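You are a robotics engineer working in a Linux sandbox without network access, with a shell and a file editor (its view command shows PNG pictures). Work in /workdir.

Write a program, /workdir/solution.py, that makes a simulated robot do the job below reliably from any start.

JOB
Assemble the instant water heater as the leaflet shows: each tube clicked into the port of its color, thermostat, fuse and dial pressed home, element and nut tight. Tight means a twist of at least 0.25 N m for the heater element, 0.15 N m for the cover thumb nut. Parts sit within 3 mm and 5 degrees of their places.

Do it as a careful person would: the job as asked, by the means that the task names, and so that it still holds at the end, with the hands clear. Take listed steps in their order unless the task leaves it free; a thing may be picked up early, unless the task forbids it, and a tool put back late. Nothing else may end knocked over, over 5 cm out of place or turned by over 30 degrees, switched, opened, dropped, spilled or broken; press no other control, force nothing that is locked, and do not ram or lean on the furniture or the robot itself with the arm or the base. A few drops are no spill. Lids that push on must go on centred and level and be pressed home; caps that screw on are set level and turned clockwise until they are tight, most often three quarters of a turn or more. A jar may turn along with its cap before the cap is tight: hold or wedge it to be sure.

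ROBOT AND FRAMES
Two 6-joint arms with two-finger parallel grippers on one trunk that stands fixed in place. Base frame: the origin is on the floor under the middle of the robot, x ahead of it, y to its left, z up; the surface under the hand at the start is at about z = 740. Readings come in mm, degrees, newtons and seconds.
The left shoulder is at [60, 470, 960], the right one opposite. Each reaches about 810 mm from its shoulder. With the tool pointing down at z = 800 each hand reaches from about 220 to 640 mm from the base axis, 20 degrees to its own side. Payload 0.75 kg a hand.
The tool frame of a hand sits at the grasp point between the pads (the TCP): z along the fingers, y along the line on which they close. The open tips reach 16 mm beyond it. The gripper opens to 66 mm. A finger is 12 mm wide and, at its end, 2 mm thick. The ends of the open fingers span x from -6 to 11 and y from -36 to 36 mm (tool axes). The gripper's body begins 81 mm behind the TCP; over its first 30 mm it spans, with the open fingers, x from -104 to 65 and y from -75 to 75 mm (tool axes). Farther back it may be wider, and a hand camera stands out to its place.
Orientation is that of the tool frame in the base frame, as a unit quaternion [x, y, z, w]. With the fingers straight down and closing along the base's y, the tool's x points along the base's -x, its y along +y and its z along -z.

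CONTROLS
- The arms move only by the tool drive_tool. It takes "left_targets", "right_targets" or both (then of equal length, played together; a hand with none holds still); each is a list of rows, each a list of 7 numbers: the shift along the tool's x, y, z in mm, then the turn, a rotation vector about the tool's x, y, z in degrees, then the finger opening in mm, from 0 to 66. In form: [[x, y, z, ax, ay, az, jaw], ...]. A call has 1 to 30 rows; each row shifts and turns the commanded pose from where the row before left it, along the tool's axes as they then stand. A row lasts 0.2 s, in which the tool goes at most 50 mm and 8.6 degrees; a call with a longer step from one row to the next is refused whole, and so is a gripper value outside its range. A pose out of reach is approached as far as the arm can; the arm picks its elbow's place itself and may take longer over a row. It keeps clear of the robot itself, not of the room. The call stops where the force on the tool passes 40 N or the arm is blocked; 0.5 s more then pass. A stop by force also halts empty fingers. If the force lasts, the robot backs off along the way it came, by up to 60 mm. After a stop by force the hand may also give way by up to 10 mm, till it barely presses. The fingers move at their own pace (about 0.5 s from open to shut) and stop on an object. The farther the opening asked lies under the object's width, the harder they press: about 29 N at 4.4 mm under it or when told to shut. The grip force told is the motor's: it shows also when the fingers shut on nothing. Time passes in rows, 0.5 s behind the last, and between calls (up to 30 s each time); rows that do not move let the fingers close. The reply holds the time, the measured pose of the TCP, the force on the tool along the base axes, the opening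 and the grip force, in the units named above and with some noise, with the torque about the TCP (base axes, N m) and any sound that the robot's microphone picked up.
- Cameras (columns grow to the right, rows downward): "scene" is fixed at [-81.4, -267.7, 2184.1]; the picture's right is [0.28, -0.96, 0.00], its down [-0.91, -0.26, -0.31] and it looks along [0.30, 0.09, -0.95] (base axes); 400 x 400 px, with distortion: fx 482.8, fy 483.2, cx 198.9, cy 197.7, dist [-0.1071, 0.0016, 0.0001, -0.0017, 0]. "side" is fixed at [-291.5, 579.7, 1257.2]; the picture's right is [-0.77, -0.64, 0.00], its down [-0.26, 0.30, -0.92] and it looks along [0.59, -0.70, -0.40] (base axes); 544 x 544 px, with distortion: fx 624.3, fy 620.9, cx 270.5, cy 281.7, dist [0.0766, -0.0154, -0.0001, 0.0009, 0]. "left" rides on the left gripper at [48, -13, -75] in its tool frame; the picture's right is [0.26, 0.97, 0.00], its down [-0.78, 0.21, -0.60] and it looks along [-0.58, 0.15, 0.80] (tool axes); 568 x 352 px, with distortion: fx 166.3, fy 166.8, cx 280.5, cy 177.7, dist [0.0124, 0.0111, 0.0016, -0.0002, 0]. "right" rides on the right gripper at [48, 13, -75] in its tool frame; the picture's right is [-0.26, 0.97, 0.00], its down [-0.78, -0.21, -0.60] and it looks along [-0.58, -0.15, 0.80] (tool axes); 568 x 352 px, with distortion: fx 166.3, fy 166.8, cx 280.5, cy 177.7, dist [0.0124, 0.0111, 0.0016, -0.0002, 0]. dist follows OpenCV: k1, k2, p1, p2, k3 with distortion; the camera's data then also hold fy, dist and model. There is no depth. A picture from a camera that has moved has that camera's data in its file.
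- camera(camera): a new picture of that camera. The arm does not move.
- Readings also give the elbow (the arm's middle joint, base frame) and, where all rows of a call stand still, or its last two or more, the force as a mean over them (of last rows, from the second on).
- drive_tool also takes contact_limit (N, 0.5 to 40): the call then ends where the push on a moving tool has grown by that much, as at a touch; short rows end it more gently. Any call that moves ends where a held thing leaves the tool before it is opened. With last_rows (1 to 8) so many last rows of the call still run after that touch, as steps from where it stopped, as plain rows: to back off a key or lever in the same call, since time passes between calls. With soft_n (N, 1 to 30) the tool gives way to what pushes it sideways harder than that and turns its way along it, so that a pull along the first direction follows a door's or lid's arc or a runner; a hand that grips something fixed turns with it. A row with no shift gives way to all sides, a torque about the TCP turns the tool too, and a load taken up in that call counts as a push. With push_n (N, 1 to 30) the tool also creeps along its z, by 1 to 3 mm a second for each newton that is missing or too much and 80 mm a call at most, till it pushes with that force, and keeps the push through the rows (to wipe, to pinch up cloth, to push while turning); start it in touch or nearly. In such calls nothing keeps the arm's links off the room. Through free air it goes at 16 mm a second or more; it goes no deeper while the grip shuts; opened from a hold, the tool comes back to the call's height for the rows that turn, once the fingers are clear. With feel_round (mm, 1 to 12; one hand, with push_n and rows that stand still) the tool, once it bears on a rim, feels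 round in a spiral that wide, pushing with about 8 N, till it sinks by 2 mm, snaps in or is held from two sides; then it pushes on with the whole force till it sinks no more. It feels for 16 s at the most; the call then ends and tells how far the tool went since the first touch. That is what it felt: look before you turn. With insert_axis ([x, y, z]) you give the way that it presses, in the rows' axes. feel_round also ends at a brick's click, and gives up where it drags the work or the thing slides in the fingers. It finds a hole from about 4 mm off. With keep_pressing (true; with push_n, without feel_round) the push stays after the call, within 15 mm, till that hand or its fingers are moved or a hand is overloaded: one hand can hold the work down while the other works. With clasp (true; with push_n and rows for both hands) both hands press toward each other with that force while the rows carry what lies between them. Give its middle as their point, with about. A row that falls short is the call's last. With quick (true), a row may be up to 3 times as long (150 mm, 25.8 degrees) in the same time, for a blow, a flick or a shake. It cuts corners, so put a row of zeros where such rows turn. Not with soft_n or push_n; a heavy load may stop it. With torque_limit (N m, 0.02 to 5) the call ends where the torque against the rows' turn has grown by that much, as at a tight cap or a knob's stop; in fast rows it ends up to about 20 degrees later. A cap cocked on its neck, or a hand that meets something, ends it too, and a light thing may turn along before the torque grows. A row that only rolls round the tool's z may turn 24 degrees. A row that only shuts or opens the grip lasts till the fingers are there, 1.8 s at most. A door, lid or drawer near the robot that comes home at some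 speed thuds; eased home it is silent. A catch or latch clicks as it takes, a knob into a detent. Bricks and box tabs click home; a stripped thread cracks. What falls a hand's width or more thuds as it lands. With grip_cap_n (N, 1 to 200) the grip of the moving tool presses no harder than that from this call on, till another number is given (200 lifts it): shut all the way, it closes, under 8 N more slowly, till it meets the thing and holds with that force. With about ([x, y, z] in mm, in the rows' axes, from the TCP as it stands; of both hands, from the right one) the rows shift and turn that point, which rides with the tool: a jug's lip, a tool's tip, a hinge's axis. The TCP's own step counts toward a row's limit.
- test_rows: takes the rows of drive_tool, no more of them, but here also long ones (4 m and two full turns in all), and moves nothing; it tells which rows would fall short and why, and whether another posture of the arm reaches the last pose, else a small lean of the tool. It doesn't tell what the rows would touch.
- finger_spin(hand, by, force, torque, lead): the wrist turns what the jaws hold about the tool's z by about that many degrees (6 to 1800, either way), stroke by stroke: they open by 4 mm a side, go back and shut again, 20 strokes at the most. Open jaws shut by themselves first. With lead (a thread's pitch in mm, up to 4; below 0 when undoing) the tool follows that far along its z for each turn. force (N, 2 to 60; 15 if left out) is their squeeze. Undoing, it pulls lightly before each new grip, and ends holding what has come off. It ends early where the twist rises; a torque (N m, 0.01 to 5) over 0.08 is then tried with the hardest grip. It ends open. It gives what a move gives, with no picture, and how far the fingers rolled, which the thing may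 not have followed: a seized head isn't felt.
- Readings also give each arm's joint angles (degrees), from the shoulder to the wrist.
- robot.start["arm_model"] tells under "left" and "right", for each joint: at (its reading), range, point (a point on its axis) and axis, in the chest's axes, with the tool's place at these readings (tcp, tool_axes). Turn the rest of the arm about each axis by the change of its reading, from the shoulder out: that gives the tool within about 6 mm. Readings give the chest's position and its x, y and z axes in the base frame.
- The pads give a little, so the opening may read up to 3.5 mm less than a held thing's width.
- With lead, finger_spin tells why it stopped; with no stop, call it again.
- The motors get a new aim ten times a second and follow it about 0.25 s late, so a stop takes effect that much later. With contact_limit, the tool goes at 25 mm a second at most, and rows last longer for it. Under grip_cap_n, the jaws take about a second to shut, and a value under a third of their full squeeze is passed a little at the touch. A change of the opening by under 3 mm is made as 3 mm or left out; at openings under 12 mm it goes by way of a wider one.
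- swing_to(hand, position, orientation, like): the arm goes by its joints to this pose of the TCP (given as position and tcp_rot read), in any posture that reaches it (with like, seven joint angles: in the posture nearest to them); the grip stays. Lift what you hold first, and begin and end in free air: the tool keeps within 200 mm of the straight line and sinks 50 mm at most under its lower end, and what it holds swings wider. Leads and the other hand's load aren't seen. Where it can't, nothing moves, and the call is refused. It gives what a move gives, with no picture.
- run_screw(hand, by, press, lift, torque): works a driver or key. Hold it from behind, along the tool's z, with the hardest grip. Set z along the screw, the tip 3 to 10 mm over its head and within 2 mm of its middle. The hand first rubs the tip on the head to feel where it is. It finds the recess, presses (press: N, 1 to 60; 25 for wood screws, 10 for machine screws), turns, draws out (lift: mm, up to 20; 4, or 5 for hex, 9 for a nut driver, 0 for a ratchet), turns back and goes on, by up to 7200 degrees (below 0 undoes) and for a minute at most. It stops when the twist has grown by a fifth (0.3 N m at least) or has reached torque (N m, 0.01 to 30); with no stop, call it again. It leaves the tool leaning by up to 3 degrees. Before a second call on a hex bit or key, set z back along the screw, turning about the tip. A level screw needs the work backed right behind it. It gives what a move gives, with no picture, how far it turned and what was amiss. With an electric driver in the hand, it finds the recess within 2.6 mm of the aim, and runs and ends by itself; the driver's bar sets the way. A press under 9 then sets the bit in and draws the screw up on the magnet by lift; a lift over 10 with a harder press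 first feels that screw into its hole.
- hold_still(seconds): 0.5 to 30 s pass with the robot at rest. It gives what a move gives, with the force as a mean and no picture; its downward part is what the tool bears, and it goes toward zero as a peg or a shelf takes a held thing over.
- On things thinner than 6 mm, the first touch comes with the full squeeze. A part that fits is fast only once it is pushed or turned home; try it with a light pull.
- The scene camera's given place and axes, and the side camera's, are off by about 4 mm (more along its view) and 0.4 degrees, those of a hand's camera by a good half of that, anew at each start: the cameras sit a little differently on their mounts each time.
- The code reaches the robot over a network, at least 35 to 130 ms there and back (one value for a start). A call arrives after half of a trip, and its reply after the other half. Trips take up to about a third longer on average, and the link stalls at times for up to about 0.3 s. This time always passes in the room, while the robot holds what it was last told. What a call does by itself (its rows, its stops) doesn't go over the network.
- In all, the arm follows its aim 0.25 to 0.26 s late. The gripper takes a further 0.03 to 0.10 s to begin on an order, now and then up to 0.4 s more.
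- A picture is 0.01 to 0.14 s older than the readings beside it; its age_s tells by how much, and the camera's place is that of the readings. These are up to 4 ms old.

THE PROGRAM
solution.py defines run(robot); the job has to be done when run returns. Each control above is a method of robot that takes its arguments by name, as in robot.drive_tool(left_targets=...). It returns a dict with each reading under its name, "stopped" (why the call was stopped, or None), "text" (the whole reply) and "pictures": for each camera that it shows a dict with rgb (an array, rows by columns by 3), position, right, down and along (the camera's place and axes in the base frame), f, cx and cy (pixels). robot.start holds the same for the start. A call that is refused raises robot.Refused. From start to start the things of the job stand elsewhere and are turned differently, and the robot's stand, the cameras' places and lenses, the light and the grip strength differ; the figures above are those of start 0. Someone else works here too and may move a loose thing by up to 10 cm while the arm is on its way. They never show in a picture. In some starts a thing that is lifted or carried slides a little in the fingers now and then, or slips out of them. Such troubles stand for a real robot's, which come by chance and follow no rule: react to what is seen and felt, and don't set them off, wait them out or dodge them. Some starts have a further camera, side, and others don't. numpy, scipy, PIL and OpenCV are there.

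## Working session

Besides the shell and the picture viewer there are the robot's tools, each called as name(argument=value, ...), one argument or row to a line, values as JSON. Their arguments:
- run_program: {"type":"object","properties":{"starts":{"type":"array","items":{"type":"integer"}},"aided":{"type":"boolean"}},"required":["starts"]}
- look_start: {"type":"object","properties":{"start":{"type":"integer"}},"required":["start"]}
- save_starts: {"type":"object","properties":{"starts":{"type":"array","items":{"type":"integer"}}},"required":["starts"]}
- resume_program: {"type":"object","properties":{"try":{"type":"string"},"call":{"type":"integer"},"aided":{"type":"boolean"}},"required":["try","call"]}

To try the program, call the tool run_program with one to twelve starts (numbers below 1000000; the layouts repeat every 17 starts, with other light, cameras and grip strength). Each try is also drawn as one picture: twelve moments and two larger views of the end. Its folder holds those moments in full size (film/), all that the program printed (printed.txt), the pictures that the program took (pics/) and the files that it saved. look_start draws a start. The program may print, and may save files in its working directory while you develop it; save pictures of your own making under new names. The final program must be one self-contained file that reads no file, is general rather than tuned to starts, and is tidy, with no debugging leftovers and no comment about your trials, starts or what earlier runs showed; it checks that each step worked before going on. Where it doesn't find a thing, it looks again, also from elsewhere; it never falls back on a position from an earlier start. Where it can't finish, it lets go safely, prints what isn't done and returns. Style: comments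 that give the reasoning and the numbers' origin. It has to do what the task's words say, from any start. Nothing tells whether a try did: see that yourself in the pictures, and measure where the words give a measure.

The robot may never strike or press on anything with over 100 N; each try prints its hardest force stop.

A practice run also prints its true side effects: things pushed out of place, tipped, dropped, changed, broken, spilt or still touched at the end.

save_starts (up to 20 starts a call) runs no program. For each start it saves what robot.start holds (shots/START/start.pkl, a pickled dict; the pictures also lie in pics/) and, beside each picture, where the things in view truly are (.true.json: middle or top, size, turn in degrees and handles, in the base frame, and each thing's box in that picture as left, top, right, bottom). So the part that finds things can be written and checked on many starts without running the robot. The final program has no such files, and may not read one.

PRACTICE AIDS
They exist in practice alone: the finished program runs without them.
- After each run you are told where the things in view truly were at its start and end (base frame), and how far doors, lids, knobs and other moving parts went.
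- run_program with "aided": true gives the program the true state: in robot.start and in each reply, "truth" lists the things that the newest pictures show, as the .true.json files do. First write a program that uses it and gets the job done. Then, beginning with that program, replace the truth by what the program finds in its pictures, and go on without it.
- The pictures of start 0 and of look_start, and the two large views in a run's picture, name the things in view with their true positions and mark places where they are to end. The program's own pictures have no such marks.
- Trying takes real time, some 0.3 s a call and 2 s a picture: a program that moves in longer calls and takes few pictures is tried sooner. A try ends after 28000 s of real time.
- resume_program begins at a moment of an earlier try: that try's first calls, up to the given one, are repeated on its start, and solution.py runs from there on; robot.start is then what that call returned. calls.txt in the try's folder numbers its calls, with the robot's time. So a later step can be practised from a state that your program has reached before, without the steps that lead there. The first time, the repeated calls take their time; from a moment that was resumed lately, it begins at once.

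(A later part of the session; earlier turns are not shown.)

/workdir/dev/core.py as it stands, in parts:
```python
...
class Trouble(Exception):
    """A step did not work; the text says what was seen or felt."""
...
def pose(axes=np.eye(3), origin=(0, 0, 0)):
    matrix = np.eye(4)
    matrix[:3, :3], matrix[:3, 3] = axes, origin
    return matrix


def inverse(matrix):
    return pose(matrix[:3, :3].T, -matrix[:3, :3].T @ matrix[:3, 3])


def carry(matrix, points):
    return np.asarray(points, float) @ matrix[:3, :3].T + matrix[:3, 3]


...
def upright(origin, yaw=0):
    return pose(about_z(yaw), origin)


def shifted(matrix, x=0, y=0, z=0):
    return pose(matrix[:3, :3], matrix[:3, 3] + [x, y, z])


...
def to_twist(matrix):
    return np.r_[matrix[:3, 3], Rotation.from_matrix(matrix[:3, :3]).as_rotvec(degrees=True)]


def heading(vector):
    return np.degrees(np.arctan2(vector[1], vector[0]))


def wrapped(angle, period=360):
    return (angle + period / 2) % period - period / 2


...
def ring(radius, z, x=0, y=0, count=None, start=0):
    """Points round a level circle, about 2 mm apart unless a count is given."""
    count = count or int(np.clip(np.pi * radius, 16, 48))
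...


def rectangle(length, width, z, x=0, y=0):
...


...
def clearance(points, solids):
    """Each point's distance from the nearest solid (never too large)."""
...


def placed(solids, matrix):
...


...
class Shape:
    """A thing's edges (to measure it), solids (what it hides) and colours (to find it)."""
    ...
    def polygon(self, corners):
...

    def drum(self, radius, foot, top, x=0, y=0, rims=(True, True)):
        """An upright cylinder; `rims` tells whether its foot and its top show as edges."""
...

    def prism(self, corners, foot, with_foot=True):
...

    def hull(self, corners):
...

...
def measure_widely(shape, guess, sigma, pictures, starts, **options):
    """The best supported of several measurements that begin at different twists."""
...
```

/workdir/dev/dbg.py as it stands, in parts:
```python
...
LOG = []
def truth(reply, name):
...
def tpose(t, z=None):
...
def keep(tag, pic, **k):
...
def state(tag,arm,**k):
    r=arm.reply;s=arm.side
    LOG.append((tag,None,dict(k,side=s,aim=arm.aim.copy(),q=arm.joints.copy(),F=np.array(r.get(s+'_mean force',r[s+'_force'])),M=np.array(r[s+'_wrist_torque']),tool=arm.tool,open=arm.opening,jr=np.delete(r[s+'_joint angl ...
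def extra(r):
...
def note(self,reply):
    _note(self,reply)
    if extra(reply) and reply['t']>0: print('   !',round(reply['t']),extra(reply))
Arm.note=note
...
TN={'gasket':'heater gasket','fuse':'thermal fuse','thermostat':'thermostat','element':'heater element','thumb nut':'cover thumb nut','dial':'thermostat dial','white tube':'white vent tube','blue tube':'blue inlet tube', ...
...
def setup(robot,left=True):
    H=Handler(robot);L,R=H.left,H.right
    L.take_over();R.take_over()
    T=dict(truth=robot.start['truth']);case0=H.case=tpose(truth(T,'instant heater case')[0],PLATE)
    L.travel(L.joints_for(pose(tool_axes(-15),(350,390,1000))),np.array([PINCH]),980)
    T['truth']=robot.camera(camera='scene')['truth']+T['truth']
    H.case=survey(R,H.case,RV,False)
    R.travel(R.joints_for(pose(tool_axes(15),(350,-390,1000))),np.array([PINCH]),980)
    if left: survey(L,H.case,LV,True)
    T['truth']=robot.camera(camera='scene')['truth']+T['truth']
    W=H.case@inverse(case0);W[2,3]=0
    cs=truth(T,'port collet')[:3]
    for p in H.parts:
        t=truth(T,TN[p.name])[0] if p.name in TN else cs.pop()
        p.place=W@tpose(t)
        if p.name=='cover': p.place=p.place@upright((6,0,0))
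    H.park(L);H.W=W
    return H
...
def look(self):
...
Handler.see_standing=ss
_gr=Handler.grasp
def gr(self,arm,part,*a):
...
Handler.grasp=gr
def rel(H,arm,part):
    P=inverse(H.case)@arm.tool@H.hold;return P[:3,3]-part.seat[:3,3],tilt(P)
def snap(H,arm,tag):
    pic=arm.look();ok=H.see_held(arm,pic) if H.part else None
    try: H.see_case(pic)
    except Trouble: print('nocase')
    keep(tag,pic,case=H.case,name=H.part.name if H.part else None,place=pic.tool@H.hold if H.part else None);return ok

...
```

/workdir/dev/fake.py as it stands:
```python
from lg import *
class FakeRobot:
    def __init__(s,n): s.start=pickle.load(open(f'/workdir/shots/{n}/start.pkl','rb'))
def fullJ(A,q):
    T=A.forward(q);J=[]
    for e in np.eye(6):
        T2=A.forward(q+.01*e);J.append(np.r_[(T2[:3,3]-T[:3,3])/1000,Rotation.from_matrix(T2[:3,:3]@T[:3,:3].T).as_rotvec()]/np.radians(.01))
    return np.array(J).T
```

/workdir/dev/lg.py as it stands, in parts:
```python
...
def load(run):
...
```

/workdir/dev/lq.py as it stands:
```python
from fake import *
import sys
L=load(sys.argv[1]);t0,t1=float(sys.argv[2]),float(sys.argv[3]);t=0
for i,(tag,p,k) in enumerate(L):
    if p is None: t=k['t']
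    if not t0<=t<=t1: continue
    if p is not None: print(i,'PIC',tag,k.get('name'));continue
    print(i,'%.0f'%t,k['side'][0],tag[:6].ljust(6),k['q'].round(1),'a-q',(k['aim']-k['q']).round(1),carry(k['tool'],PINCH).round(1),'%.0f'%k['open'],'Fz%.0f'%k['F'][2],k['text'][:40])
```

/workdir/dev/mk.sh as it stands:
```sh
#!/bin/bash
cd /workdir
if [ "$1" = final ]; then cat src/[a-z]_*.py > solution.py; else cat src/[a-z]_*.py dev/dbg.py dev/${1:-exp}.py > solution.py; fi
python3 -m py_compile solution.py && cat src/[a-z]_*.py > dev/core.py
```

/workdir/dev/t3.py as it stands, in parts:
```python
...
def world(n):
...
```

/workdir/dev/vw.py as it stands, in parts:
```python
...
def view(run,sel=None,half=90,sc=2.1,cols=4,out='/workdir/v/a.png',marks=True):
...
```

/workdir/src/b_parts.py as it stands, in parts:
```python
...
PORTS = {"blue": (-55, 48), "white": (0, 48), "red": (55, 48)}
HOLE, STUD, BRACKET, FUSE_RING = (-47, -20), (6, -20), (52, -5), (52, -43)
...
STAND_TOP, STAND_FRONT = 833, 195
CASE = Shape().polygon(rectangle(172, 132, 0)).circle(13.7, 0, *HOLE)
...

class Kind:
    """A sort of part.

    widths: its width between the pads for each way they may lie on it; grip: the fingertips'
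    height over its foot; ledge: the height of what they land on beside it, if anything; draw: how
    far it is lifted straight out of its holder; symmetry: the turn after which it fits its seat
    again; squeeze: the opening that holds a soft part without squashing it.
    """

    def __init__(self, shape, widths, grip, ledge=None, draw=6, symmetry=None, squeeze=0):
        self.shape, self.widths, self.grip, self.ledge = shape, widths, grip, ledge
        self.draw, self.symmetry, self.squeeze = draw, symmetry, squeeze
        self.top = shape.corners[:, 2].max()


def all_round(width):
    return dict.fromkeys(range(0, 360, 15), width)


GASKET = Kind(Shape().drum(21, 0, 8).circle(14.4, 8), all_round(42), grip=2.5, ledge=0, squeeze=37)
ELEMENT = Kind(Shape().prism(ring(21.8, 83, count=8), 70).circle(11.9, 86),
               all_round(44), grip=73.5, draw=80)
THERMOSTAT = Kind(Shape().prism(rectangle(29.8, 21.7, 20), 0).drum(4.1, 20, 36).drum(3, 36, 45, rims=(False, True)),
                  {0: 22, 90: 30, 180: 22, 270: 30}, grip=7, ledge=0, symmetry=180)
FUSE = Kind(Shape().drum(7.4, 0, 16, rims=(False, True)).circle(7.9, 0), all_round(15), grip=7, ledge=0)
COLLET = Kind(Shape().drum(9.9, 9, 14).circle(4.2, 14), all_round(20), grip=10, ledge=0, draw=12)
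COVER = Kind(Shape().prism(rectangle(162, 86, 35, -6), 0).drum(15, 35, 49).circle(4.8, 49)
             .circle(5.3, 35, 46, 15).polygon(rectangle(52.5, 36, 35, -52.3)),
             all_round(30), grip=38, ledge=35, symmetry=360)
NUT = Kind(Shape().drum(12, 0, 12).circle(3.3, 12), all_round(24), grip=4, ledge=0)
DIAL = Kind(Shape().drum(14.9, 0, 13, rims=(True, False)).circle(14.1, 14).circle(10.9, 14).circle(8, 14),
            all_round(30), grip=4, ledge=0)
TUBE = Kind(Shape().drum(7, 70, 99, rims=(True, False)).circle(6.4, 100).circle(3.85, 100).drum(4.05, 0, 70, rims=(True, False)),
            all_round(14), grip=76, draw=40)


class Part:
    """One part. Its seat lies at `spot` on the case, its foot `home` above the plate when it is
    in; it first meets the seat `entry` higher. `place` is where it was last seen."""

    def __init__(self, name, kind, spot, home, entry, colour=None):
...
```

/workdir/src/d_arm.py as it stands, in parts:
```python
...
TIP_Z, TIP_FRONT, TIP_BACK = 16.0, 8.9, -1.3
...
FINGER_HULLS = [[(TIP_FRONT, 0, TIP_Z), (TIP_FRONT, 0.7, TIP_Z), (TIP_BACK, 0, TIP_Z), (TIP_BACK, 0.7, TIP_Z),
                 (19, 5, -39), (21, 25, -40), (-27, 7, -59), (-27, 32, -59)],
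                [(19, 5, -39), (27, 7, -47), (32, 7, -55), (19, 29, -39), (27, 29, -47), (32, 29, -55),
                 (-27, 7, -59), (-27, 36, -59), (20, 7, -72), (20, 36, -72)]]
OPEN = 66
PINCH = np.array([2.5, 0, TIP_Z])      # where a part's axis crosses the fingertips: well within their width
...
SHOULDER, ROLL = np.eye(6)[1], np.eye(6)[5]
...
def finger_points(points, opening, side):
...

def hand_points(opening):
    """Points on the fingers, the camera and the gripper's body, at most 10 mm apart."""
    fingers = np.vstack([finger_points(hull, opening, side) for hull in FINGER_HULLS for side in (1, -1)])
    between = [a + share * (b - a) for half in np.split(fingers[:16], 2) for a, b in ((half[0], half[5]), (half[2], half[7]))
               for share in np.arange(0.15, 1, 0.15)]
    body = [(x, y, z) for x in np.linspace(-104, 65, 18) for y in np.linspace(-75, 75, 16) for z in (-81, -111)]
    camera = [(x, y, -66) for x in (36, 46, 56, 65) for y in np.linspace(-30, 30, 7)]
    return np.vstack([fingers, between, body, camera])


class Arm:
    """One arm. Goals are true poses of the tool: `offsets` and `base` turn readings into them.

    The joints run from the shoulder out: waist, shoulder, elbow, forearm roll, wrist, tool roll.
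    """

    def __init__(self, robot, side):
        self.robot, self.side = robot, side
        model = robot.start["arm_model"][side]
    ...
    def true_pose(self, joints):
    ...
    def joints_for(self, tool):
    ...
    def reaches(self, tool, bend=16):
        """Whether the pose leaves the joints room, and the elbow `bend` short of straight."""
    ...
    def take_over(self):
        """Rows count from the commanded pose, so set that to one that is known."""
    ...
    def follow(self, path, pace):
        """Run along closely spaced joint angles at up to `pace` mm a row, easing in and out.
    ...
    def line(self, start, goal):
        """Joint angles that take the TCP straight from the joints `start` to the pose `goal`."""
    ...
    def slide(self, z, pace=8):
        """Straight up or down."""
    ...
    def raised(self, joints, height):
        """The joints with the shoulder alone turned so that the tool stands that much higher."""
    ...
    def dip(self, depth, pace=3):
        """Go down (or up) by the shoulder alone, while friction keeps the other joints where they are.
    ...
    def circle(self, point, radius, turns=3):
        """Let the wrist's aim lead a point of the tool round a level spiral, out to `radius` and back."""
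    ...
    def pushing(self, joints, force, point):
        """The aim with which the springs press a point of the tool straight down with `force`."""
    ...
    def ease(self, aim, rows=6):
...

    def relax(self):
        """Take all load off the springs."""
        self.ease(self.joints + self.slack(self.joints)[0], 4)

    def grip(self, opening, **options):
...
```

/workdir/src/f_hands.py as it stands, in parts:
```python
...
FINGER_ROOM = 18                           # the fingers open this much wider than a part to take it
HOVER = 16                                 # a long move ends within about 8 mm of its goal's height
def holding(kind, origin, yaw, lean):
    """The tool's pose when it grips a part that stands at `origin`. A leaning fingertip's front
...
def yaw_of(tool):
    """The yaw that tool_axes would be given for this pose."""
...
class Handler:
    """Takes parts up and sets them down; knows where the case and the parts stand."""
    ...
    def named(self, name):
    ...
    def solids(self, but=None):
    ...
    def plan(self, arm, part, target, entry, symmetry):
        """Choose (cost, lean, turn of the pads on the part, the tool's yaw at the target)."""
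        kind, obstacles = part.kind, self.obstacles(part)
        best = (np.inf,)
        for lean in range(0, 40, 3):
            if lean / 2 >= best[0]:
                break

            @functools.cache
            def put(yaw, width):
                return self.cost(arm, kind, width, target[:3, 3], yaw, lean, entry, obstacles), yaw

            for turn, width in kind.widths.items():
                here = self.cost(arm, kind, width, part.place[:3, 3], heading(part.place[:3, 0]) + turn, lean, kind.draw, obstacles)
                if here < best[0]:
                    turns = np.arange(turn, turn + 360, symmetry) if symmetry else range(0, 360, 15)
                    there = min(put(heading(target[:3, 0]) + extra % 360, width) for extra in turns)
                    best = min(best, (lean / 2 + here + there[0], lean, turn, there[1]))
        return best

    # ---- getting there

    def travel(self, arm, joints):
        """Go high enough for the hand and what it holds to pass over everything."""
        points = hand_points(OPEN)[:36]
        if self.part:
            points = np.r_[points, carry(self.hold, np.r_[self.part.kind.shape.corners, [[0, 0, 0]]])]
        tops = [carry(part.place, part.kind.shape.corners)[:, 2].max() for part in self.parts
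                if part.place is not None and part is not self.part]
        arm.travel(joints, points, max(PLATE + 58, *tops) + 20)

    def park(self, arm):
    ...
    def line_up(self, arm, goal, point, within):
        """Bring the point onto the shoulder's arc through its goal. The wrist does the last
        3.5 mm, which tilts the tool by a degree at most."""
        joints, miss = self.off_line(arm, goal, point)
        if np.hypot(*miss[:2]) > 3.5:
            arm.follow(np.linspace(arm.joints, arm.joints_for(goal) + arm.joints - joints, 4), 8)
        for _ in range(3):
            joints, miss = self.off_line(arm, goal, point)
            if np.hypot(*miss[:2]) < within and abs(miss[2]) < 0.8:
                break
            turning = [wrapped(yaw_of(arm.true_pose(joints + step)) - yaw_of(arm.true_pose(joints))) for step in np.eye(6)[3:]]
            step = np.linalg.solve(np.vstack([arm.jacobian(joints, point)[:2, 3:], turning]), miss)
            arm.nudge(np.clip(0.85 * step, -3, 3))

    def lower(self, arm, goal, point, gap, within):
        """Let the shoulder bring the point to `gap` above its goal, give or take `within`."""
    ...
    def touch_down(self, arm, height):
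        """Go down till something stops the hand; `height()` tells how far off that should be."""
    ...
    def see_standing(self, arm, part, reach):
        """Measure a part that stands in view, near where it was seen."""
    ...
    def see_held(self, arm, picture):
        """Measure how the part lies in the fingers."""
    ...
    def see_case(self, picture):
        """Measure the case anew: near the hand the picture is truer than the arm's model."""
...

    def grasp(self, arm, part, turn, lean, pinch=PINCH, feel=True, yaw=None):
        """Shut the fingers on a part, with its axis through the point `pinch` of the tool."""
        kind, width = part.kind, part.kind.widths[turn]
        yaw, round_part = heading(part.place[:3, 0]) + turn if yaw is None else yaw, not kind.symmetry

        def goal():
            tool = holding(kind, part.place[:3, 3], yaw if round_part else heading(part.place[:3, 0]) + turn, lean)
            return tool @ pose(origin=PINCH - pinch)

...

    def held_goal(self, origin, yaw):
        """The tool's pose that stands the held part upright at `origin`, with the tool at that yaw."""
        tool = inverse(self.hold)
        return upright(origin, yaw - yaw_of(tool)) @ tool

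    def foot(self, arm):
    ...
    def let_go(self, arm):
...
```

```bash
cd /workdir; python3 - <<'E'
def sub(f,a,b):
    s=open(f).read();assert a in s,(f,a);open(f,'w').write(s.replace(a,b))
s=open('src/d_arm.py').read()
a=s.index('def hand_points');b=s.index('class Arm')
s=s[:a]+'''@functools.cache
def hand_points(opening):
    """Points on the fingers (7 mm apart at most), the camera and the gripper's body (10 mm)."""
    tip, root = np.array(FINGER_HULLS[0]), np.array(FINGER_HULLS[1])
    back = [(1 - up) * ((1 - across) * tip[1] + across * tip[3]) + up * ((1 - across) * tip[5] + across * tip[7])
            for up in np.linspace(0, 1, 13) for across in np.linspace(0, 1, 2 + int(6 * up))]
    fingers = [finger_points(np.vstack([tip, root, back]), opening, side) for side in (1, -1)]
    body = [(x, y, -81) for x in np.linspace(-104, 65, 18) for y in np.linspace(-75, 75, 16)]
    rim = [(x, y, -111) for x, y, _ in body if x in (-104, 65) or abs(y) == 75]
    camera = [(x, y, -66) for x in (36, 46, 56, 65) for y in np.linspace(-30, 30, 7)]
    return np.vstack([*fingers, body, rim, camera])


'''+s[b:]
s=s.replace('''    def relax(self):''','''    def roll(self, angle):
        """Turn the tool about its own axis; every other joint stays where it is."""
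        self.ease(self.aim + ROLL * angle, int(abs(angle) / 7) + 2)

    def relax(self):''')
open('src/d_arm.py','w').write(s)

s=open('src/b_parts.py').read()
a=s.index('class Kind')
s=s[:a]+'''class Kind:
    """A sort of part.

    widths: its width between the pads for each way they may lie on it; grip: the fingertips'
    height over its foot; ledge: the height of what they land on beside it, if anything; draw: how
    far it is lifted straight out of its holder; symmetry: the turn after which it fits its seat
    again; squeeze: the opening that holds a soft part without squashing it; face: the height and
    the opening at which the fingertips can press on its top; clicks: it is heard going home;
    twist: the torque (N m) at which its thread is tight.
    """

    def __init__(self, shape, widths, grip, ledge=0, draw=6, symmetry=None, squeeze=0, face=None, clicks=False, twist=0):
        self.shape, self.widths, self.grip, self.ledge, self.draw = shape, widths, grip, ledge, draw
        self.symmetry, self.squeeze, self.face, self.clicks, self.twist = symmetry, squeeze, face, clicks, twist
        self.top = shape.corners[:, 2].max()


def all_round(width):
    return dict.fromkeys(range(0, 360, 15), width)


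GASKET = Kind(Shape().drum(21, 0, 8).circle(14.4, 8), all_round(42), grip=2.5, squeeze=37)
ELEMENT = Kind(Shape().prism(ring(21.8, 83, count=8), 70).circle(11.9, 86),
               all_round(44), grip=74, ledge=None, draw=80, twist=0.25)
THERMOSTAT = Kind(Shape().prism(rectangle(29.8, 21.7, 20), 0).drum(4.1, 20, 36).drum(3, 36, 45, rims=(False, True)),
                  {0: 22, 90: 30, 180: 22, 270: 30}, grip=7, symmetry=180, face=(20, 15), clicks=True)
FUSE = Kind(Shape().drum(7.4, 0, 16, rims=(False, True)).circle(7.9, 0), all_round(15), grip=7, face=(16, 0), clicks=True)
COLLET = Kind(Shape().drum(9.9, 9, 14).circle(4.2, 14), all_round(20), grip=10, draw=12, face=(14, 12))
COVER = Kind(Shape().prism(rectangle(162, 86, 35, -6), 0).drum(15, 35, 49).circle(4.8, 49)
             .circle(5.3, 35, 46, 15).polygon(rectangle(52.5, 36, 35, -52.3)),
             all_round(30), grip=38, ledge=35, symmetry=360)
NUT = Kind(Shape().drum(12, 0, 12).circle(3.3, 12), all_round(24), grip=3.5, twist=0.15)
DIAL = Kind(Shape().drum(14.9, 0, 13, rims=(True, False)).circle(14.1, 14).circle(10.9, 14).circle(8, 14),
            all_round(30), grip=4, face=(14, 12), clicks=True)
TUBE = Kind(Shape().drum(7, 70, 99, rims=(True, False)).circle(6.4, 100).circle(3.85, 100).drum(4.05, 0, 70, rims=(True, False)),
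            all_round(14), grip=76, ledge=None, draw=40, face=(100, 0), clicks=True)


class Part:
    """One part. Its seat lies at `spot` on the case, its foot `home` above the plate when it is
    in. It first meets the seat `entry` higher than that and slides in freely down to `rest`.
    `place` is where it was last seen."""

    def __init__(self, name, kind, spot, home, entry, rest, colour=None):
        self.name, self.kind, self.colour = name, kind, colour
        self.seat, self.entry, self.rest = upright((*spot, home)), entry, rest
        self.place, self.fitted = None, False


def all_parts():
    """The parts in the leaflet's order."""
    return [Part("gasket", GASKET, HOLE, 0, 1, 0),
            Part("element", ELEMENT, HOLE, -62, 70, 5),
            Part("thermostat", THERMOSTAT, BRACKET, 0, 3.5, 0.5),
            Part("fuse", FUSE, FUSE_RING, 0, 3, 0.5),
            *[Part(f"collet for the {colour} port", COLLET, spot, 5, 7, 2.5) for colour, spot in PORTS.items()],
            Part("cover", COVER, STUD, 0, 24, 0),
            Part("thumb nut", NUT, STUD, 49, 8.5, 5),
            Part("dial", DIAL, BRACKET, 36, 9, 7.5),
            *[Part(f"{colour} tube", TUBE, spot, -1, 20, 3, colour) for colour, spot in PORTS.items()]]
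'''
open('src/b_parts.py','w').write(s)

s=open('src/f_hands.py').read()
s=s.replace("points = hand_points(OPEN)[:36]","points = hand_points(OPEN)")
s=s.replace('''        if np.hypot(*miss[:2]) > 3.5:
''','''        tilt = np.linalg.norm(to_twist(inverse(goal) @ arm.true_pose(joints))[3:])
        if np.hypot(*miss[:2]) > 3.5 or tilt > 3:
''')
a=s.index('    def grasp(');b=s.index('    def held_goal')
s=s[:a]+'''    def straddle(self, arm, part, goal, pinch, feel):
        """Bring the open fingers down on both sides of a part, to the tool pose `goal()`, in which
        the part's axis runs through the point `pinch` of the tool."""
        kind = part.kind

        def over_ledge():
            tips = [(x, side * arm.opening / 2, TIP_Z) for x in (TIP_BACK, TIP_FRONT) for side in (1, -1)]
            return carry(arm.tool, tips)[:, 2].min() - part.place[2, 3] - kind.ledge

        # The fingers come down beside the part only once it has been seen from just above.
        self.travel(arm, arm.raised(arm.joints_for(goal()), kind.top - kind.grip + 22))
        self.see_standing(arm, part, 8)
        self.line_up(arm, goal(), pinch, 2)
        if feel and kind.ledge is not None:
            # A picture cannot tell a small thing's height to the millimetre; a touch beside it can.
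            part.place = shifted(part.place, z=self.touch_down(arm, over_ledge))
        self.lower(arm, goal(), pinch, 4, 2.5)
        self.see_standing(arm, part, 4)
        self.line_up(arm, goal(), pinch, 1.2)
        self.lower(arm, goal(), pinch, 0, 1)

    def shut(self, arm, part, width):
        arm.grip(part.kind.squeeze)
        if not (part.kind.squeeze or width) - 4 < arm.opening < width + 1.5:
            raise Trouble(f"the fingers shut to {arm.opening:.0f} mm on the {part.name}")

    def pick(self, arm, part, turn, lean):
        kind, first_yaw = part.kind, heading(part.place[:3, 0]) + turn

        def goal():
            return holding(kind, part.place[:3, 3], heading(part.place[:3, 0]) + turn if kind.symmetry else first_yaw, lean)

        arm.jaw = min(OPEN, kind.widths[turn] + FINGER_ROOM)
        self.straddle(arm, part, goal, PINCH, feel=True)
        self.shut(arm, part, kind.widths[turn])
        self.part, self.hold = part, inverse(arm.tool) @ part.place
        self.hold[1, 3] -= carry(self.hold, (0, 0, kind.grip))[1]
        arm.slide(kind.draw + 4)

'''+s[b:]
s=s.replace('''    def held_goal(self, origin, yaw):
        """The tool's pose that stands the held part upright at `origin`, with the tool at that yaw."""
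        tool = inverse(self.hold)
        return upright(origin, yaw - yaw_of(tool)) @ tool
''','''    def held_goal(self, target, yaw):
        """The tool's pose that stands the held part upright on `target`, with the tool at that
        yaw or, if the part's own turn matters, at the nearest one that suits it."""
        tool = inverse(self.hold)
        turn = yaw - yaw_of(tool)
        if self.part.kind.symmetry:
            turn += wrapped(heading(target[:3, 0]) - turn, self.part.kind.symmetry)
        return upright(target[:3, 3], turn) @ tool
''')
open('src/f_hands.py','w').write(s)
E
cat > src/g_steps.py <<'E'


# ---------------------------------------------------------------- fitting parts

SPIN_PINCH = np.array([0.3, 0, TIP_Z])     # a part that is turned sits on the tool's own axis
SPIN_ROOM = 10                             # the fingers open this much for the way back
PRESSES = (8, 13, 18, 23, 28)              # N; the robot stops where it reads 40, friction included


class Fitter(Handler):
    """Puts parts into their seats and makes them fast."""

    def seat(self, part, height=0):
        return self.case @ shifted(part.seat, z=height)

    def above_home(self, arm):
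        return self.foot(arm)[2] - self.seat(self.part)[2, 3]

    def approach(self, arm, yaw, target, at_case):
        """Bring the held part's foot to 3 mm over `target()`, looking twice on the way down."""
        self.travel(arm, arm.raised(arm.joints_for(self.held_goal(target(), yaw)), HOVER))
        for gap, within in ((6, 2), (3, 0.7)):
            picture = arm.look()
            self.see_held(arm, picture)
            if at_case:
                self.see_case(picture)
            goal = self.held_goal(target(), yaw)
            self.line_up(arm, goal, self.hold[:3, 3], within)
            self.lower(arm, goal, self.hold[:3, 3], gap, 2)

    def set_down(self, arm, yaw, target):
        part = self.part
        self.approach(arm, yaw, lambda: shifted(target, z=4), at_case=False)
        self.touch_down(arm, lambda: self.foot(arm)[2] - target[2, 3])
        self.let_go(arm)
        part.place = upright((*part.place[:2, 3], target[2, 3]), heading(part.place[:3, 0]))

    def insert(self, arm, yaw):
        """Lower the held part into its seat as far as it slides freely."""
        part = self.part
        # The cover hides the case from the hand that holds it.
        self.approach(arm, yaw, lambda: self.seat(part, part.entry), at_case=part.kind is not COVER)
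        radii = [3, 3, 4.5, 6]
        while radii:
            before = self.above_home(arm)
            wanted = max(part.rest - 2, min(before, part.entry) - (5 if before > part.entry - 3 else 12))
            if part.entry - 3 > before > part.rest + 14:
                # Over a long way the shoulder's arc strays from the seat's axis.
                arm.follow(arm.line(arm.joints, self.held_goal(self.seat(part, wanted), yaw)), 5)
            else:
                arm.dip(max(before - wanted, 2))
            if self.above_home(arm) > wanted + 2.5 or wanted < part.rest:
                # Borne down by 3 to 5 N, the part drops in as the spiral takes it over its seat.
                arm.circle(self.hold[:3, 3], radii.pop(0))
            if wanted < part.rest and self.above_home(arm) < part.rest + 1.8:
                return
        raise Trouble(f"the {part.name} does not go into its seat")

    def press(self, arm, point, left):
        """Press straight down, harder and harder, till there is a click; `left()` is the way still to go."""
        arm.heard = ""
        for force in PRESSES:
            arm.ease(arm.pushing(arm.joints_for(shifted(arm.tool, z=-np.clip(left(), 0, 4))), force, point))
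            if "snap" in arm.heard or left() < -5:
                break
        return "snap" in arm.heard

    def see_seated(self, arm, part):
        """How far above its home a part stands in its seat; None if it is not in it."""
        picture = arm.look()
        self.see_case(picture)
        seat = self.seat(part)
        guess = seat if part.kind.symmetry else upright(seat[:3, 3], heading(part.place[:3, 0]))
        turns = (0, -15, 15) if part.kind is ELEMENT else (0,)
        starts = [(0, 0, z, 0, 0, turn) for z in (0, part.rest) for turn in turns]
        match = measure_widely(part.kind.shape, guess, (0.3, 0.3, 5, 0.3, 0.3, 8), [picture], starts,
                               screens=self.solids(part) + placed(CASE.solids, self.case))
        offset = (inverse(seat) @ match.place)[:3, 3]
        if match.support < 0.5 or np.hypot(*offset[:2]) > 2:
            return None
        part.place, part.fitted = match.place, True
        return offset[2]

    # ---- threads

    def plan_strokes(self, arm, part):
        """The tool's (yaw, lean) and the rolls (from, to) for the longest strokes that touch nothing."""
        kind, origin, obstacles = part.kind, part.place[:3, 3], self.obstacles(part)
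        points, best = hand_points(kind.widths[0] + SPIN_ROOM), (0,)
        points = points[points[:, 2] < TIP_Z - 4]
        for lean, swing in itertools.product(range(0, 30, 2), (0, -25, 25)):
            yaw = heading(origin - arm.shoulder) + swing
            tool = holding(kind, origin, yaw, lean)
            if not arm.reaches(shifted(tool, z=6)):
                continue
            # Rolled about a leaning axis, the pads tilt on the part; they bear up to 5 degrees.
            widest = 145 if lean <= 5 else int(np.degrees(np.arcsin(5 / lean)))
            free = np.array([roll for roll in range(-widest, widest + 1, 3)
                             if clearance(carry(tool @ upright((0, 0, 0), roll), points), obstacles).min() > 3.5])
            for run in np.split(free, np.flatnonzero(np.diff(free) > 3) + 1):
                if len(run):
                    best = max(best, (min(np.ptp(run), 200) - 3 * lean + 100, -abs(run.mean()), yaw, lean, run[0], run[-1]))
            if best[0] > 160:
                break
        if len(best) == 1 or best[5] - best[4] < 15:
            raise Trouble(f"there is no room to turn the {part.name}")
        spare = max(0, best[5] - best[4] - 200) / 2
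        return best[2], best[3], best[4] + spare, best[5] - spare

    def screw(self, arm, part):
        """Turn a part that rests on its thread clockwise, stroke by stroke, till it is tight."""
        kind, width = part.kind, part.kind.widths[0]
        yaw, lean, first, last = self.plan_strokes(arm, part)

        def goal():
            # One height serves from the first turn to the last: the part sinks by 5 mm only.
            origin = np.r_[part.place[:2, 3], self.seat(part, part.rest - 1.5)[2, 3]]
            return holding(kind, origin, yaw, lean) @ pose(origin=PINCH - SPIN_PINCH * [0, 0, 1] - [0, 0, 0]) @ pose(origin=[0, 0, 0]) @ upright((0, 0, 0), first)

        arm.jaw = width + SPIN_ROOM
        self.straddle(arm, part, goal, SPIN_PINCH, feel=False)
        steps = int((last - first) / 20) + 1
        turned, torques = 0, []
        while turned < 2500:
            self.shut(arm, part, width)
            bearing = 3 if turned < 300 else 0
            if bearing:
                arm.dip(bearing)
            for step in range(1, steps + 1):
                arm.roll((last - first) / steps)
                torques.append(arm.reply[arm.side + "_wrist_torque"] @ arm.tool[:3, 2])
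                turned += (last - first) / steps
                tight = len(torques) > 2 and min(torques[-3:]) > np.percentile(torques, 30) + kind.twist + 0.03
                if tight:
                    break
            self.report(arm, part, turned, torques[-step:])
            arm.roll(-1)
            arm.grip(width + SPIN_ROOM)
            if tight:
                break
            arm.roll(1 + first - last)
            self.line_up(arm, goal(), SPIN_PINCH, 1.5)
            self.lower(arm, goal(), SPIN_PINCH, 0, 1.5)
        arm.slide(kind.top - kind.grip + 8)
        arm.take_over()
        if not tight:
            raise Trouble(f"the {part.name} does not get tight")
E
python3 - <<'E'
def sub(f,a,b):
    s=open(f).read();assert a in s,(f,a);open(f,'w').write(s.replace(a,b))
sub('/workdir/src/g_steps.py','''holding(kind, origin, yaw, lean) @ pose(origin=PINCH - SPIN_PINCH * [0, 0, 1] - [0, 0, 0]) @ pose(origin=[0, 0, 0]) @ upright((0, 0, 0), first)''','''holding(kind, origin, yaw, lean) @ upright(PINCH - SPIN_PINCH, first)''')
sub('/workdir/src/g_steps.py','''tool @ upright((0, 0, 0), roll)''','''tool @ upright(PINCH - SPIN_PINCH, roll)''')
s=open('/workdir/dev/dbg.py').read()
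a=s.index('_gr=Handler.grasp');b=s.index('def rel(')
s=s[:a]+s[b:]
a=s.index('def snap(')
s=s[:a]+'''_sh=Handler.see_held
def sh(self,arm,pic):
    ok=_sh(self,arm,pic);keep('held' if ok else 'heldlost',pic,case=self.case,name=self.part.name,place=pic.tool@self.hold)
    if not ok: print('  heldlost')
    return ok
Handler.see_held=sh
_se=Fitter.see_seated
def se(self,arm,part):
    z=None
    try: z=_se(self,arm,part)
    finally: keep('seated' if z is not None else 'unseated',arm.pic,case=self.case,name=part.name,place=part.place)
    return z
Fitter.see_seated=se
def report(self,arm,part,turned,torques):
    t=truth(self.robot.camera(camera='right'),TN[part.name])
    LOG.append(('stroke',None,dict(t=arm.reply['t'],name=part.name,turned=turned,torques=(100*np.array(torques)).astype(int),z=carry(arm.tool,PINCH)[2],truth=t and (t[0]['centre'][2],t[0]['yaw']))))
Fitter.report=report
'''
s=s.replace('H=Handler(robot)','H=Fitter(robot)').replace("if extra(reply) and reply['t']>0:","if extra(reply) and reply['t']>0 and extra(reply)!='heard: snap':")
open('/workdir/dev/dbg.py','w').write(s)
E
cat > dev/exp.py <<'E'
def pick(H,arm,part,target,entry):
    for k in range(2):
        c,lean,turn,yaw=H.plan(arm,part,target,entry,part.kind.symmetry)
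        try: H.pick(arm,part,turn,lean);return lean,yaw
        except Trouble as e:
            if k: raise
            print('  retry:',e);arm.take_over();arm.grip(60);arm.slide(30);H.part=None
            ts=truth(H.robot.camera(camera=arm.side),TN.get(part.name,'port collet'))
            t=min(ts,key=lambda t:np.linalg.norm(t['centre']-part.place[:3,3]))
            part.place=H.W@tpose(t)@upright((6*(part.name=='cover'),0,0))
def stage(H,part,target):
    lean,yaw=pick(H,H.left,part,target,10);H.set_down(H.left,yaw,target);H.park(H.left)
def fit(H,arm,part):
    if arm is H.left: H.park(H.right)
    lean,yaw=pick(H,arm,part,H.seat(part),part.entry+HOVER)
    H.insert(arm,yaw);out=[rel(H,arm,part)[0].round(1)]
    if part.kind.face: out+=[H.press(arm,H.hold[:3,3],lambda:H.above_home(arm)),arm.reply[arm.side+'_force'][2],round(H.above_home(arm),1)]
    H.let_go(arm);z=H.see_seated(arm,part);out.append(z and round(z,1))
    if arm is H.left: H.park(arm)
    if part.kind.twist:
        H.screw(H.right,part);z=H.see_seated(H.right,part);out.append(z and round(z,1))
    print(part.name[:16],arm.side[0],lean,*out)
def main(robot):
    H=setup(robot,True);L,R=H.left,H.right
    cover=H.named('cover')
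    stage(H,cover,upright((110,-20,STAND_TOP),-90))
    parts=H.parts[:]
    far=lambda P:-np.hypot(*(P[:3,3]-R.shoulder)[:2])
    parts[4:7]=sorted(parts[4:7],key=lambda p:far(H.seat(p)));parts[10:]=sorted(parts[10:],key=lambda p:far(H.seat(p)))
    for p,P in zip(parts[4:7],sorted([p.place for p in parts[4:7]],key=far)): p.place=P
    for part in parts:
        c,arm=min([(H.plan(a,part,H.seat(part),part.entry+HOVER,part.kind.symmetry)[0],a) for a in(L,R)],key=lambda x:x[0])
        if c>14 and part.name in('gasket','thermostat','fuse'):
            H.park(R);stage(H,part,cover.place@upright((-52,0,35)));arm=R
        fit(H,arm,part)
    H.park(R)
E
dev/mk.sh; cd dev; python3 - <<'E'
from t3 import *
import time
for n in range(17):
    H=world(n);H.__class__=Fitter;out=[];t=time.time()
    for p in H.parts:
        p.place=H.seat(p,p.rest)
        if p.kind.twist:
            try: out.append(np.round(H.plan_strokes(H.right,p)))
            except Trouble as e: out.append(str(e))
    print(n,*out,round(time.time()-t,1))
E
```

```text
0 [ 52.   0. -25.  95.] [  48.    0. -101.   99.] 0.2
1 [  57.    0. -118.   -1.] [  52.    0. -101.   99.] 0.2
2 [ 45.   0. -37.  83.] [  43.    0. -101.   99.] 0.2
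3 [ 73.  10. -30.  30.] [  47.    0. -101.   99.] 0.5
4 [  53.    0. -124.   -7.] [  47.    0. -101.   99.] 0.2
5 [  50.    0. -130.  -13.] [  45.    0. -101.   99.] 0.2
6 [  36.    0. -139.  -19.] [  41.    0. -101.   99.] 0.2
7 [ 52.   0.   8. 128.] [  47.    4. -101.   99.] 0.2
8 [ 52.   0. -22.  95.] [  55.    0. -101.   99.] 0.2
9 [ 46.   0.  17. 137.] [  40.    0. -101.   99.] 0.2
10 [ 48.   0. -76.  41.] [  46.    0. -101.   99.] 0.2
11 [  36.    0. -118.    2.] [  40.    0. -101.   99.] 0.2
12 [ 52.   0. -73.  44.] [  51.    0. -101.   99.] 0.2
13 [ 57.   0. -85.  32.] [  54.    0. -101.   99.] 0.2
14 [ 49.   0. -85.  32.] [  46.    0. -101.   99.] 0.2
15 [ 37.   0.  -1. 116.] [  42.    0. -101.   99.] 0.2
16 [  56.    0. -103.   14.] [  51.    0. -101.   99.] 0.2
```

run_program(
  starts=[3,0],
  aided=true,
)

```text
start 3: the program ran to its end; ended at 109 s after 51 calls; force stops 0; side effects: none; picture: runs/020_start3/film.png
truly, at the start (base frame, mm): instant heater case middle [459.0, -69.0, 839.0], turned -121.0 degrees; heater gasket middle [321.0, 271.0, 748.0], turned -93.0 degrees; port collet middle [404.0, -272.0, 751.0], turned -90.0 degrees; port collet middle [404.0, -342.0, 751.0], turned -90.0 degrees; port collet middle [404.0, -412.0, 751.0], turned -90.0 degrees; wiring cover middle [506.0, 190.0, 768.0], turned -93.0 degrees; heater element middle [318.0, 131.0, 790.0], turned -93.0 degrees; thermostat middle [322.0, 201.0, 766.0], turned -93.0 degrees; thermal fuse middle [396.0, 267.0, 752.0], turned -93.0 degrees; cover thumb nut middle [324.0, -292.0, 750.0], turned -90.0 degrees; thermostat dial middle [324.0, -392.0, 751.0], turned -90.0 degrees; blue inlet tube middle [504.0, -271.0, 794.0], turned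 -90.0 degrees; white vent tube middle [504.0, -341.0, 794.0], turned -90.0 degrees; red outlet tube middle [504.0, -411.0, 794.0], turned -90.0 degrees; tube tray middle [424.0, -342.0, 757.0], turned -90.0 degrees; heater tray middle [422.0, 195.0, 778.0], turned -93.0 degrees
truly, at the end (base frame, mm): instant heater case middle [459.0, -69.0, 839.0], turned -121.0 degrees; heater gasket middle [321.0, 271.0, 748.0], turned -93.0 degrees; port collet middle [404.0, -272.0, 751.0], turned -90.0 degrees; port collet middle [404.0, -342.0, 751.0], turned -90.0 degrees; port collet middle [404.0, -412.0, 751.0], turned -90.0 degrees; wiring cover middle [519.0, 185.0, 768.0], turned -91.0 degrees; heater element middle [318.0, 131.0, 790.0], turned -93.0 degrees; thermostat middle [322.0, 201.0, 766.0], turned -93.0 degrees; thermal fuse middle [396.0, 267.0, 752.0], turned -93.0 degrees; cover thumb nut middle [324.0, -292.0, 750.0], turned -90.0 degrees; thermostat dial middle [324.0, -392.0, 751.0], turned -90.0 degrees; blue inlet tube middle [504.0, -271.0, 794.0], turned -90.0 degrees; white vent tube middle [504.0, -341.0, 794.0], turned -90.0 degrees; red outlet tube middle [504.0, -411.0, 794.0], turned -90.0 degrees; heater tray middle [422.0, 195.0, 778.0], turned -93.0 degrees; tube tray middle [424.0, -342.0, 757.0], turned -90.0 degrees
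   ! 109 stopped in row 6 (left hand): the held thing left the tool; the commanded pose is now the measured one
 1102, in run; 1181, in main; 1167, in stage; 936, in set_down; 924, in approach; 756, in travel; 572, in travel; 536, in follow; 509, in send; <run_path>.Stopped: stopped in row 6 (left hand): the held thing left the tool; the commanded pose is now the measured one

start 0: the program ran to its end; ended at 756 s after 465 calls; force stops 0; side effects: inst cover is still touched; picture: runs/020_start0/film.png
truly, at the start (base frame, mm): instant heater case middle [368.0, -94.0, 839.0], turned 16.0 degrees; heater gasket middle [275.0, 240.0, 748.0], turned -79.0 degrees; port collet middle [355.0, -264.0, 751.0], turned -90.0 degrees; port collet middle [355.0, -334.0, 751.0], turned -90.0 degrees; port collet middle [355.0, -404.0, 751.0], turned -90.0 degrees; wiring cover middle [475.0, 209.0, 768.0], turned -79.0 degrees; heater element middle [308.0, 103.0, 790.0], turned -79.0 degrees; thermostat middle [294.0, 172.0, 766.0], turned -79.0 degrees; thermal fuse middle [348.0, 254.0, 752.0], turned -79.0 degrees; cover thumb nut middle [275.0, -284.0, 750.0], turned -90.0 degrees; thermostat dial middle [275.0, -384.0, 751.0], turned -90.0 degrees; blue inlet tube middle [455.0, -264.0, 794.0], turned -90.0 degrees; white vent tube middle [455.0, -334.0, 794.0], turned -90.0 degrees; red outlet tube middle [455.0, -404.0, 794.0], turned -90.0 degrees; tube tray middle [375.0, -334.0, 757.0], turned -90.0 degrees; heater tray middle [392.0, 192.0, 778.0], turned -79.0 degrees
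truly, at the end (base frame, mm): instant heater case middle [367.0, -94.0, 839.0], turned 15.0 degrees; heater gasket middle [327.0, -126.0, 883.0], turned -44.0 degrees; port collet middle [355.0, -264.0, 751.0], turned -90.0 degrees; port collet middle [355.0, -334.0, 751.0], turned -90.0 degrees; port collet middle [355.0, -404.0, 751.0], turned -90.0 degrees; wiring cover middle [112.0, -18.0, 857.0], turned -96.0 degrees; heater element middle [327.0, -126.0, 861.0], turned -105.0 degrees; thermostat middle [293.0, 171.0, 766.0], turned -79.0 degrees; thermal fuse middle [348.0, 254.0, 752.0], turned -79.0 degrees; cover thumb nut middle [275.0, -284.0, 750.0], turned -90.0 degrees; thermostat dial middle [275.0, -384.0, 751.0], turned -90.0 degrees; blue inlet tube middle [455.0, -264.0, 794.0], turned -90.0 degrees; white vent tube middle [455.0, -334.0, 794.0], turned -90.0 degrees; red outlet tube middle [455.0, -404.0, 794.0], turned -90.0 degrees; tube tray middle [375.0, -334.0, 757.0], turned -90.0 degrees; heater tray middle [391.0, 191.0, 778.0], turned -79.0 degrees
  heldlost
  heldlost
  heldlost
  heldlost
  heldlost
gasket r 0 [ 0.8 -0.1 -1.6] -0.0
 1102, in run; 1190, in main; 1176, in fit; 1050, in screw; <run_path>.Trouble: the element does not get tight
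```

```bash
cd /workdir/dev; sed -i "s/if p is None: t=k\['t'\]/if tag=='stroke': continue\n    if p is None: t=k['t']/" lq.py; python3 - <<'E'
from vw import *
for i,(tag,p,k) in enumerate(load('020_start0')):
    if tag=='stroke': print(round(k['turned']),k['torques'],round(k['z'],1),k['truth'])
view('020_start0',lambda i,t,k:t in('heldlost','held'),half=75,sc=2.2)
E
python3 lq.py 020_start3 98 110
```

```text
120 [-15 -17 -23 -16 -20 -17 -15] 895.8 (865.0, 146.0)
240 [-17 -16 -16 -17 -12  -6 -13] 896.2 (864.0, 26.0)
360 [-17  -9 -14 -16 -13 -10 -14] 894.3 (864.0, -94.0)
480 [-13 -16 -17 -20 -15 -19 -14] 895.6 (863.0, 147.0)
600 [-15 -17 -14 -20 -15 -16 -11] 896.3 (863.0, 28.0)
720 [-16 -13 -11 -14 -19 -12 -15] 895.8 (862.0, -91.0)
840 [-15 -15 -17 -18 -13 -18 -12] 895.0 (862.0, 148.0)
960 [-20 -16 -17 -16 -17 -18 -11] 894.5 (861.0, 29.0)
1080 [-19 -14 -11 -11 -14 -17 -23] 894.4 (861.0, -90.0)
1200 [-41 -35 -51 -51 -49 -56 -59] 894.4 (861.0, -99.0)
1320 [-33 -43 -50 -42 -54 -59 -59] 894.2 (861.0, -100.0)
1440 [-32 -45 -50 -53 -53 -58 -60] 894.2 (861.0, -100.0)
1560 [-39 -46 -55 -51 -57 -56 -61] 894.4 (861.0, -101.0)
1680 [-44 -48 -48 -52 -56 -61 -61] 894.3 (861.0, -101.0)
1800 [-46 -49 -52 -59 -56 -61 -62] 894.3 (861.0, -102.0)
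1920 [-49 -52 -53 -58 -60 -62 -60] 894.3 (861.0, -102.0)
2040 [-46 -54 -60 -58 -62 -62 -77] 894.0 (861.0, -103.0)
2160 [-55 -55 -60 -62 -63 -62 -74] 893.8 (861.0, -104.0)
2280 [-50 -59 -55 -65 -66 -85 -87] 894.0 (861.0, -104.0)
2400 [-57 -63 -64 -69 -75 -72 -53] 894.0 (861.0, -105.0)
2520 [-56 -67 -66 -82 -75 -83 -75] 893.8 (861.0, -105.0)
28 99 l dip    [-30.9  46.   69.4  -4.5  64.4  14.5] a-q [ 0.2  0.2 -0.2 -0.1 -0.3  0. ] [509.9 178.3 779. ] 48 Fz8 
29 101 l dip    [-30.8  45.4  69.5  -4.5  64.2  14.7] a-q [ 0.2 -2.1 -0.3 -0.1 -0.1 -0.1] [511.6 177.4 783.8] 48 Fz-5 
30 PIC standing cover
31 103 l nudge  [-30.8  45.4  69.5  -4.8  64.2  14.5] a-q [ 0.1 -2.1 -0.3  0.1 -0.3  0.3] [511.4 176.5 784.3] 48 Fz-3 
32 104 l dip    [-30.8  45.3  70.   -4.7  63.3  14.5] a-q [ 0.2 -0.5 -0.8 -0.1  0.6  0.2] [511.8 176.4 782.4] 48 Fz1 
33 105 l grip   [-30.9  45.3  70.   -4.6  63.4  14.4] a-q [ 0.3 -0.5 -0.8 -0.2  0.4  0.4] [511.3 176.2 782.3] 29 Fz1 
34 107 l follow [-30.9  44.7  69.9  -4.6  64.7  14.5] a-q [-0.  -1.6 -1.   0.1  0.1 -0.2] [509.3 177.8 788.3] 29 Fz-3 
35 109 l follow [-30.7  34.9  69.8  -4.4  64.9  14.5] a-q [0. 0. 0. 0. 0. 0.] [528.4 167.7 881. ] 0 Fz-1 stopped in row 6 (left hand): the held t
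```

View /workdir/v/a.png

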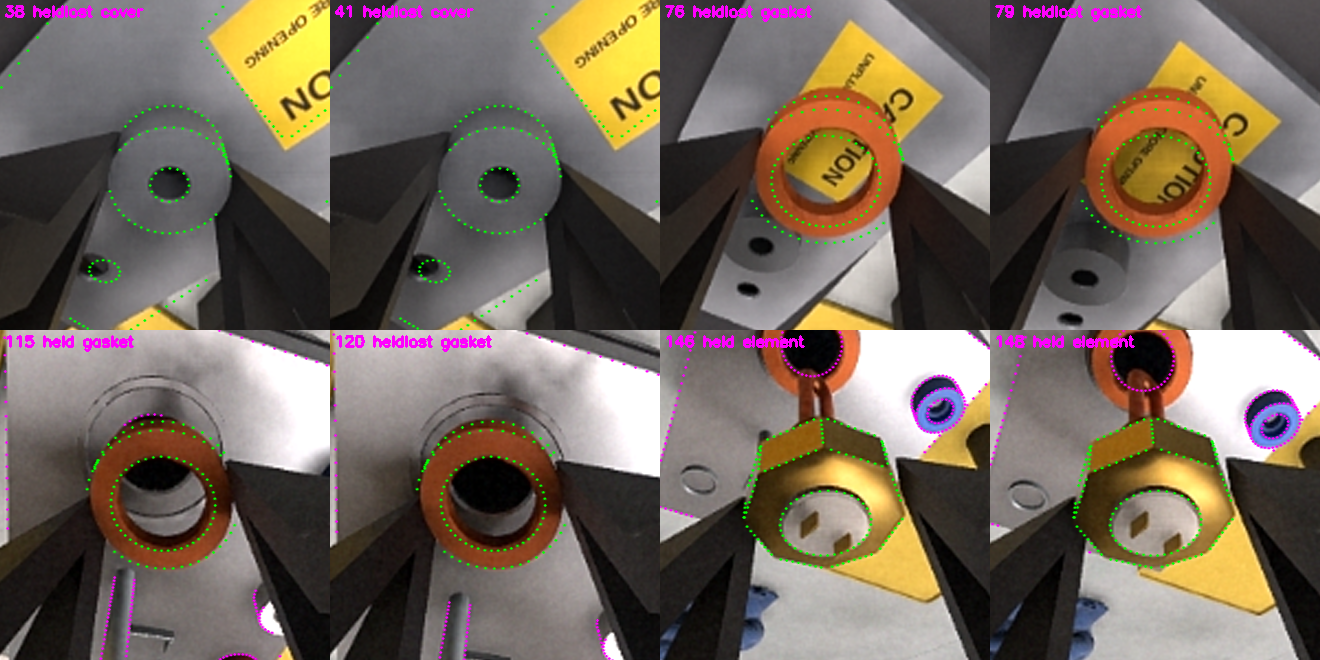

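```bash
cd /workdir/dev; python3 - <<'E'
from vw import *
import copy
def scaled(sx,sy):
    s=Shape().circle(21,8).circle(14.4,8).circle(21,0).hull(np.r_[ring(21,0,count=20),ring(21,8,count=20)]*[sx,sy,1])
    s.edges=s.edges*[sx,sy,1,sx,sy,1];return s
for run in('020_start0','019_start12','018_start12','017_start7'):
  for i,(tag,p,k) in enumerate(load(run)):
    if p is not None and k.get('name')=='gasket' and tag in('held','heldlost','hover'):
        g=upright(k['place'][:3,3],yaw_of(p.tool));R=[]
        for sx in(1,1.02,1.04,1.06,1.08):
          for sy in(.84,.87,.9,.93,.96,1):
            m=measure_widely(scaled(sx,sy),g,(3,.5,3,1,3,0),[p],[(x,0,0,0,0,0) for x in(0,3,-3)],spans=(5,3,2,1.5));R.append((round(m.support,2),sx,sy,to_twist(inverse(g)@m.place).round(1).tolist()))
        print(run,i,p.opening,sorted(R)[-2:])
L=load('020_start0')
for i,(tag,p,k) in enumerate(L):
    if p is not None and k.get('name')=='cover':
        m=measure_widely(COVER.shape,k['place'],(3,3,2,1,2.5,8),[p],[(0,0,0,0,0,y) for y in(0,3,-3,6,-6)],spans=(5,3,2,1.5));print(i,tag,round(m.support,2),to_twist(inverse(k['place'])@m.place).round(1),heading(m.place[:3,0]))
E
```

```text
020_start0 76 37.4 [(np.float64(0.85), 1.08, 0.93, [0.1, 0.5, -3.7, 0.1, -0.2, 0.0]), (np.float64(0.86), 1, 0.87, [-3.3, -0.2, 1.3, 0.2, -1.4, -0.0])]
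020_start0 79 37.4 [(np.float64(0.92), 1, 0.9, [-2.1, -0.0, -0.3, -0.4, -1.6, -0.0]), (np.float64(0.92), 1.02, 0.9, [-1.7, 0.1, -0.9, -0.1, -0.7, 0.0])]
020_start0 115 37.1 [(np.float64(0.9), 1, 0.87, [-2.5, 0.4, 4.0, 0.1, -0.8, 0.0]), (np.float64(0.9), 1.04, 0.9, [-1.0, -0.1, 1.2, 0.1, -0.2, -0.0])]
020_start0 120 37.1 [(np.float64(0.87), 1.08, 0.96, [1.5, -0.8, -3.3, 0.2, 0.2, -0.0]), (np.float64(0.88), 1.08, 0.93, [0.6, -0.5, -1.7, -0.2, 1.7, -0.0])]
019_start12 101 36.0 [(np.float64(0.8), 1.02, 0.9, [1.4, -0.1, -0.9, -0.6, -0.7, -0.0]), (np.float64(0.8), 1.06, 0.93, [3.0, -0.5, -3.7, -0.6, -0.0, -0.0])]
018_start12 101 35.5 [(np.float64(0.85), 1.06, 0.9, [2.7, -0.6, -3.7, -0.1, -0.6, -0.0]), (np.float64(0.85), 1.08, 0.9, [3.0, -0.7, -4.3, -0.2, 0.6, -0.0])]
017_start7 112 35.5 [(np.float64(0.81), 1.06, 0.9, [1.7, -0.7, -2.8, 0.3, 1.2, -0.0]), (np.float64(0.81), 1.06, 0.93, [2.7, -0.9, -4.5, 0.4, -0.4, -0.0])]
21 standing 0.91 [ 0.1 -0.   0.4  0.1 -0.1  0. ] -77.94237508635548
30 standing 0.82 [-0.  -0.1  0.6  0.  -0.1  0. ] -77.91985757184808
38 heldlost 0.85 [ 0.1 -0.2  0.4  0.1 -0.3 -5.3] -95.30374624851902
41 heldlost 0.83 [ 0.1 -0.2  0.4  0.2 -0.3 -5.3] -95.25818329360703
```

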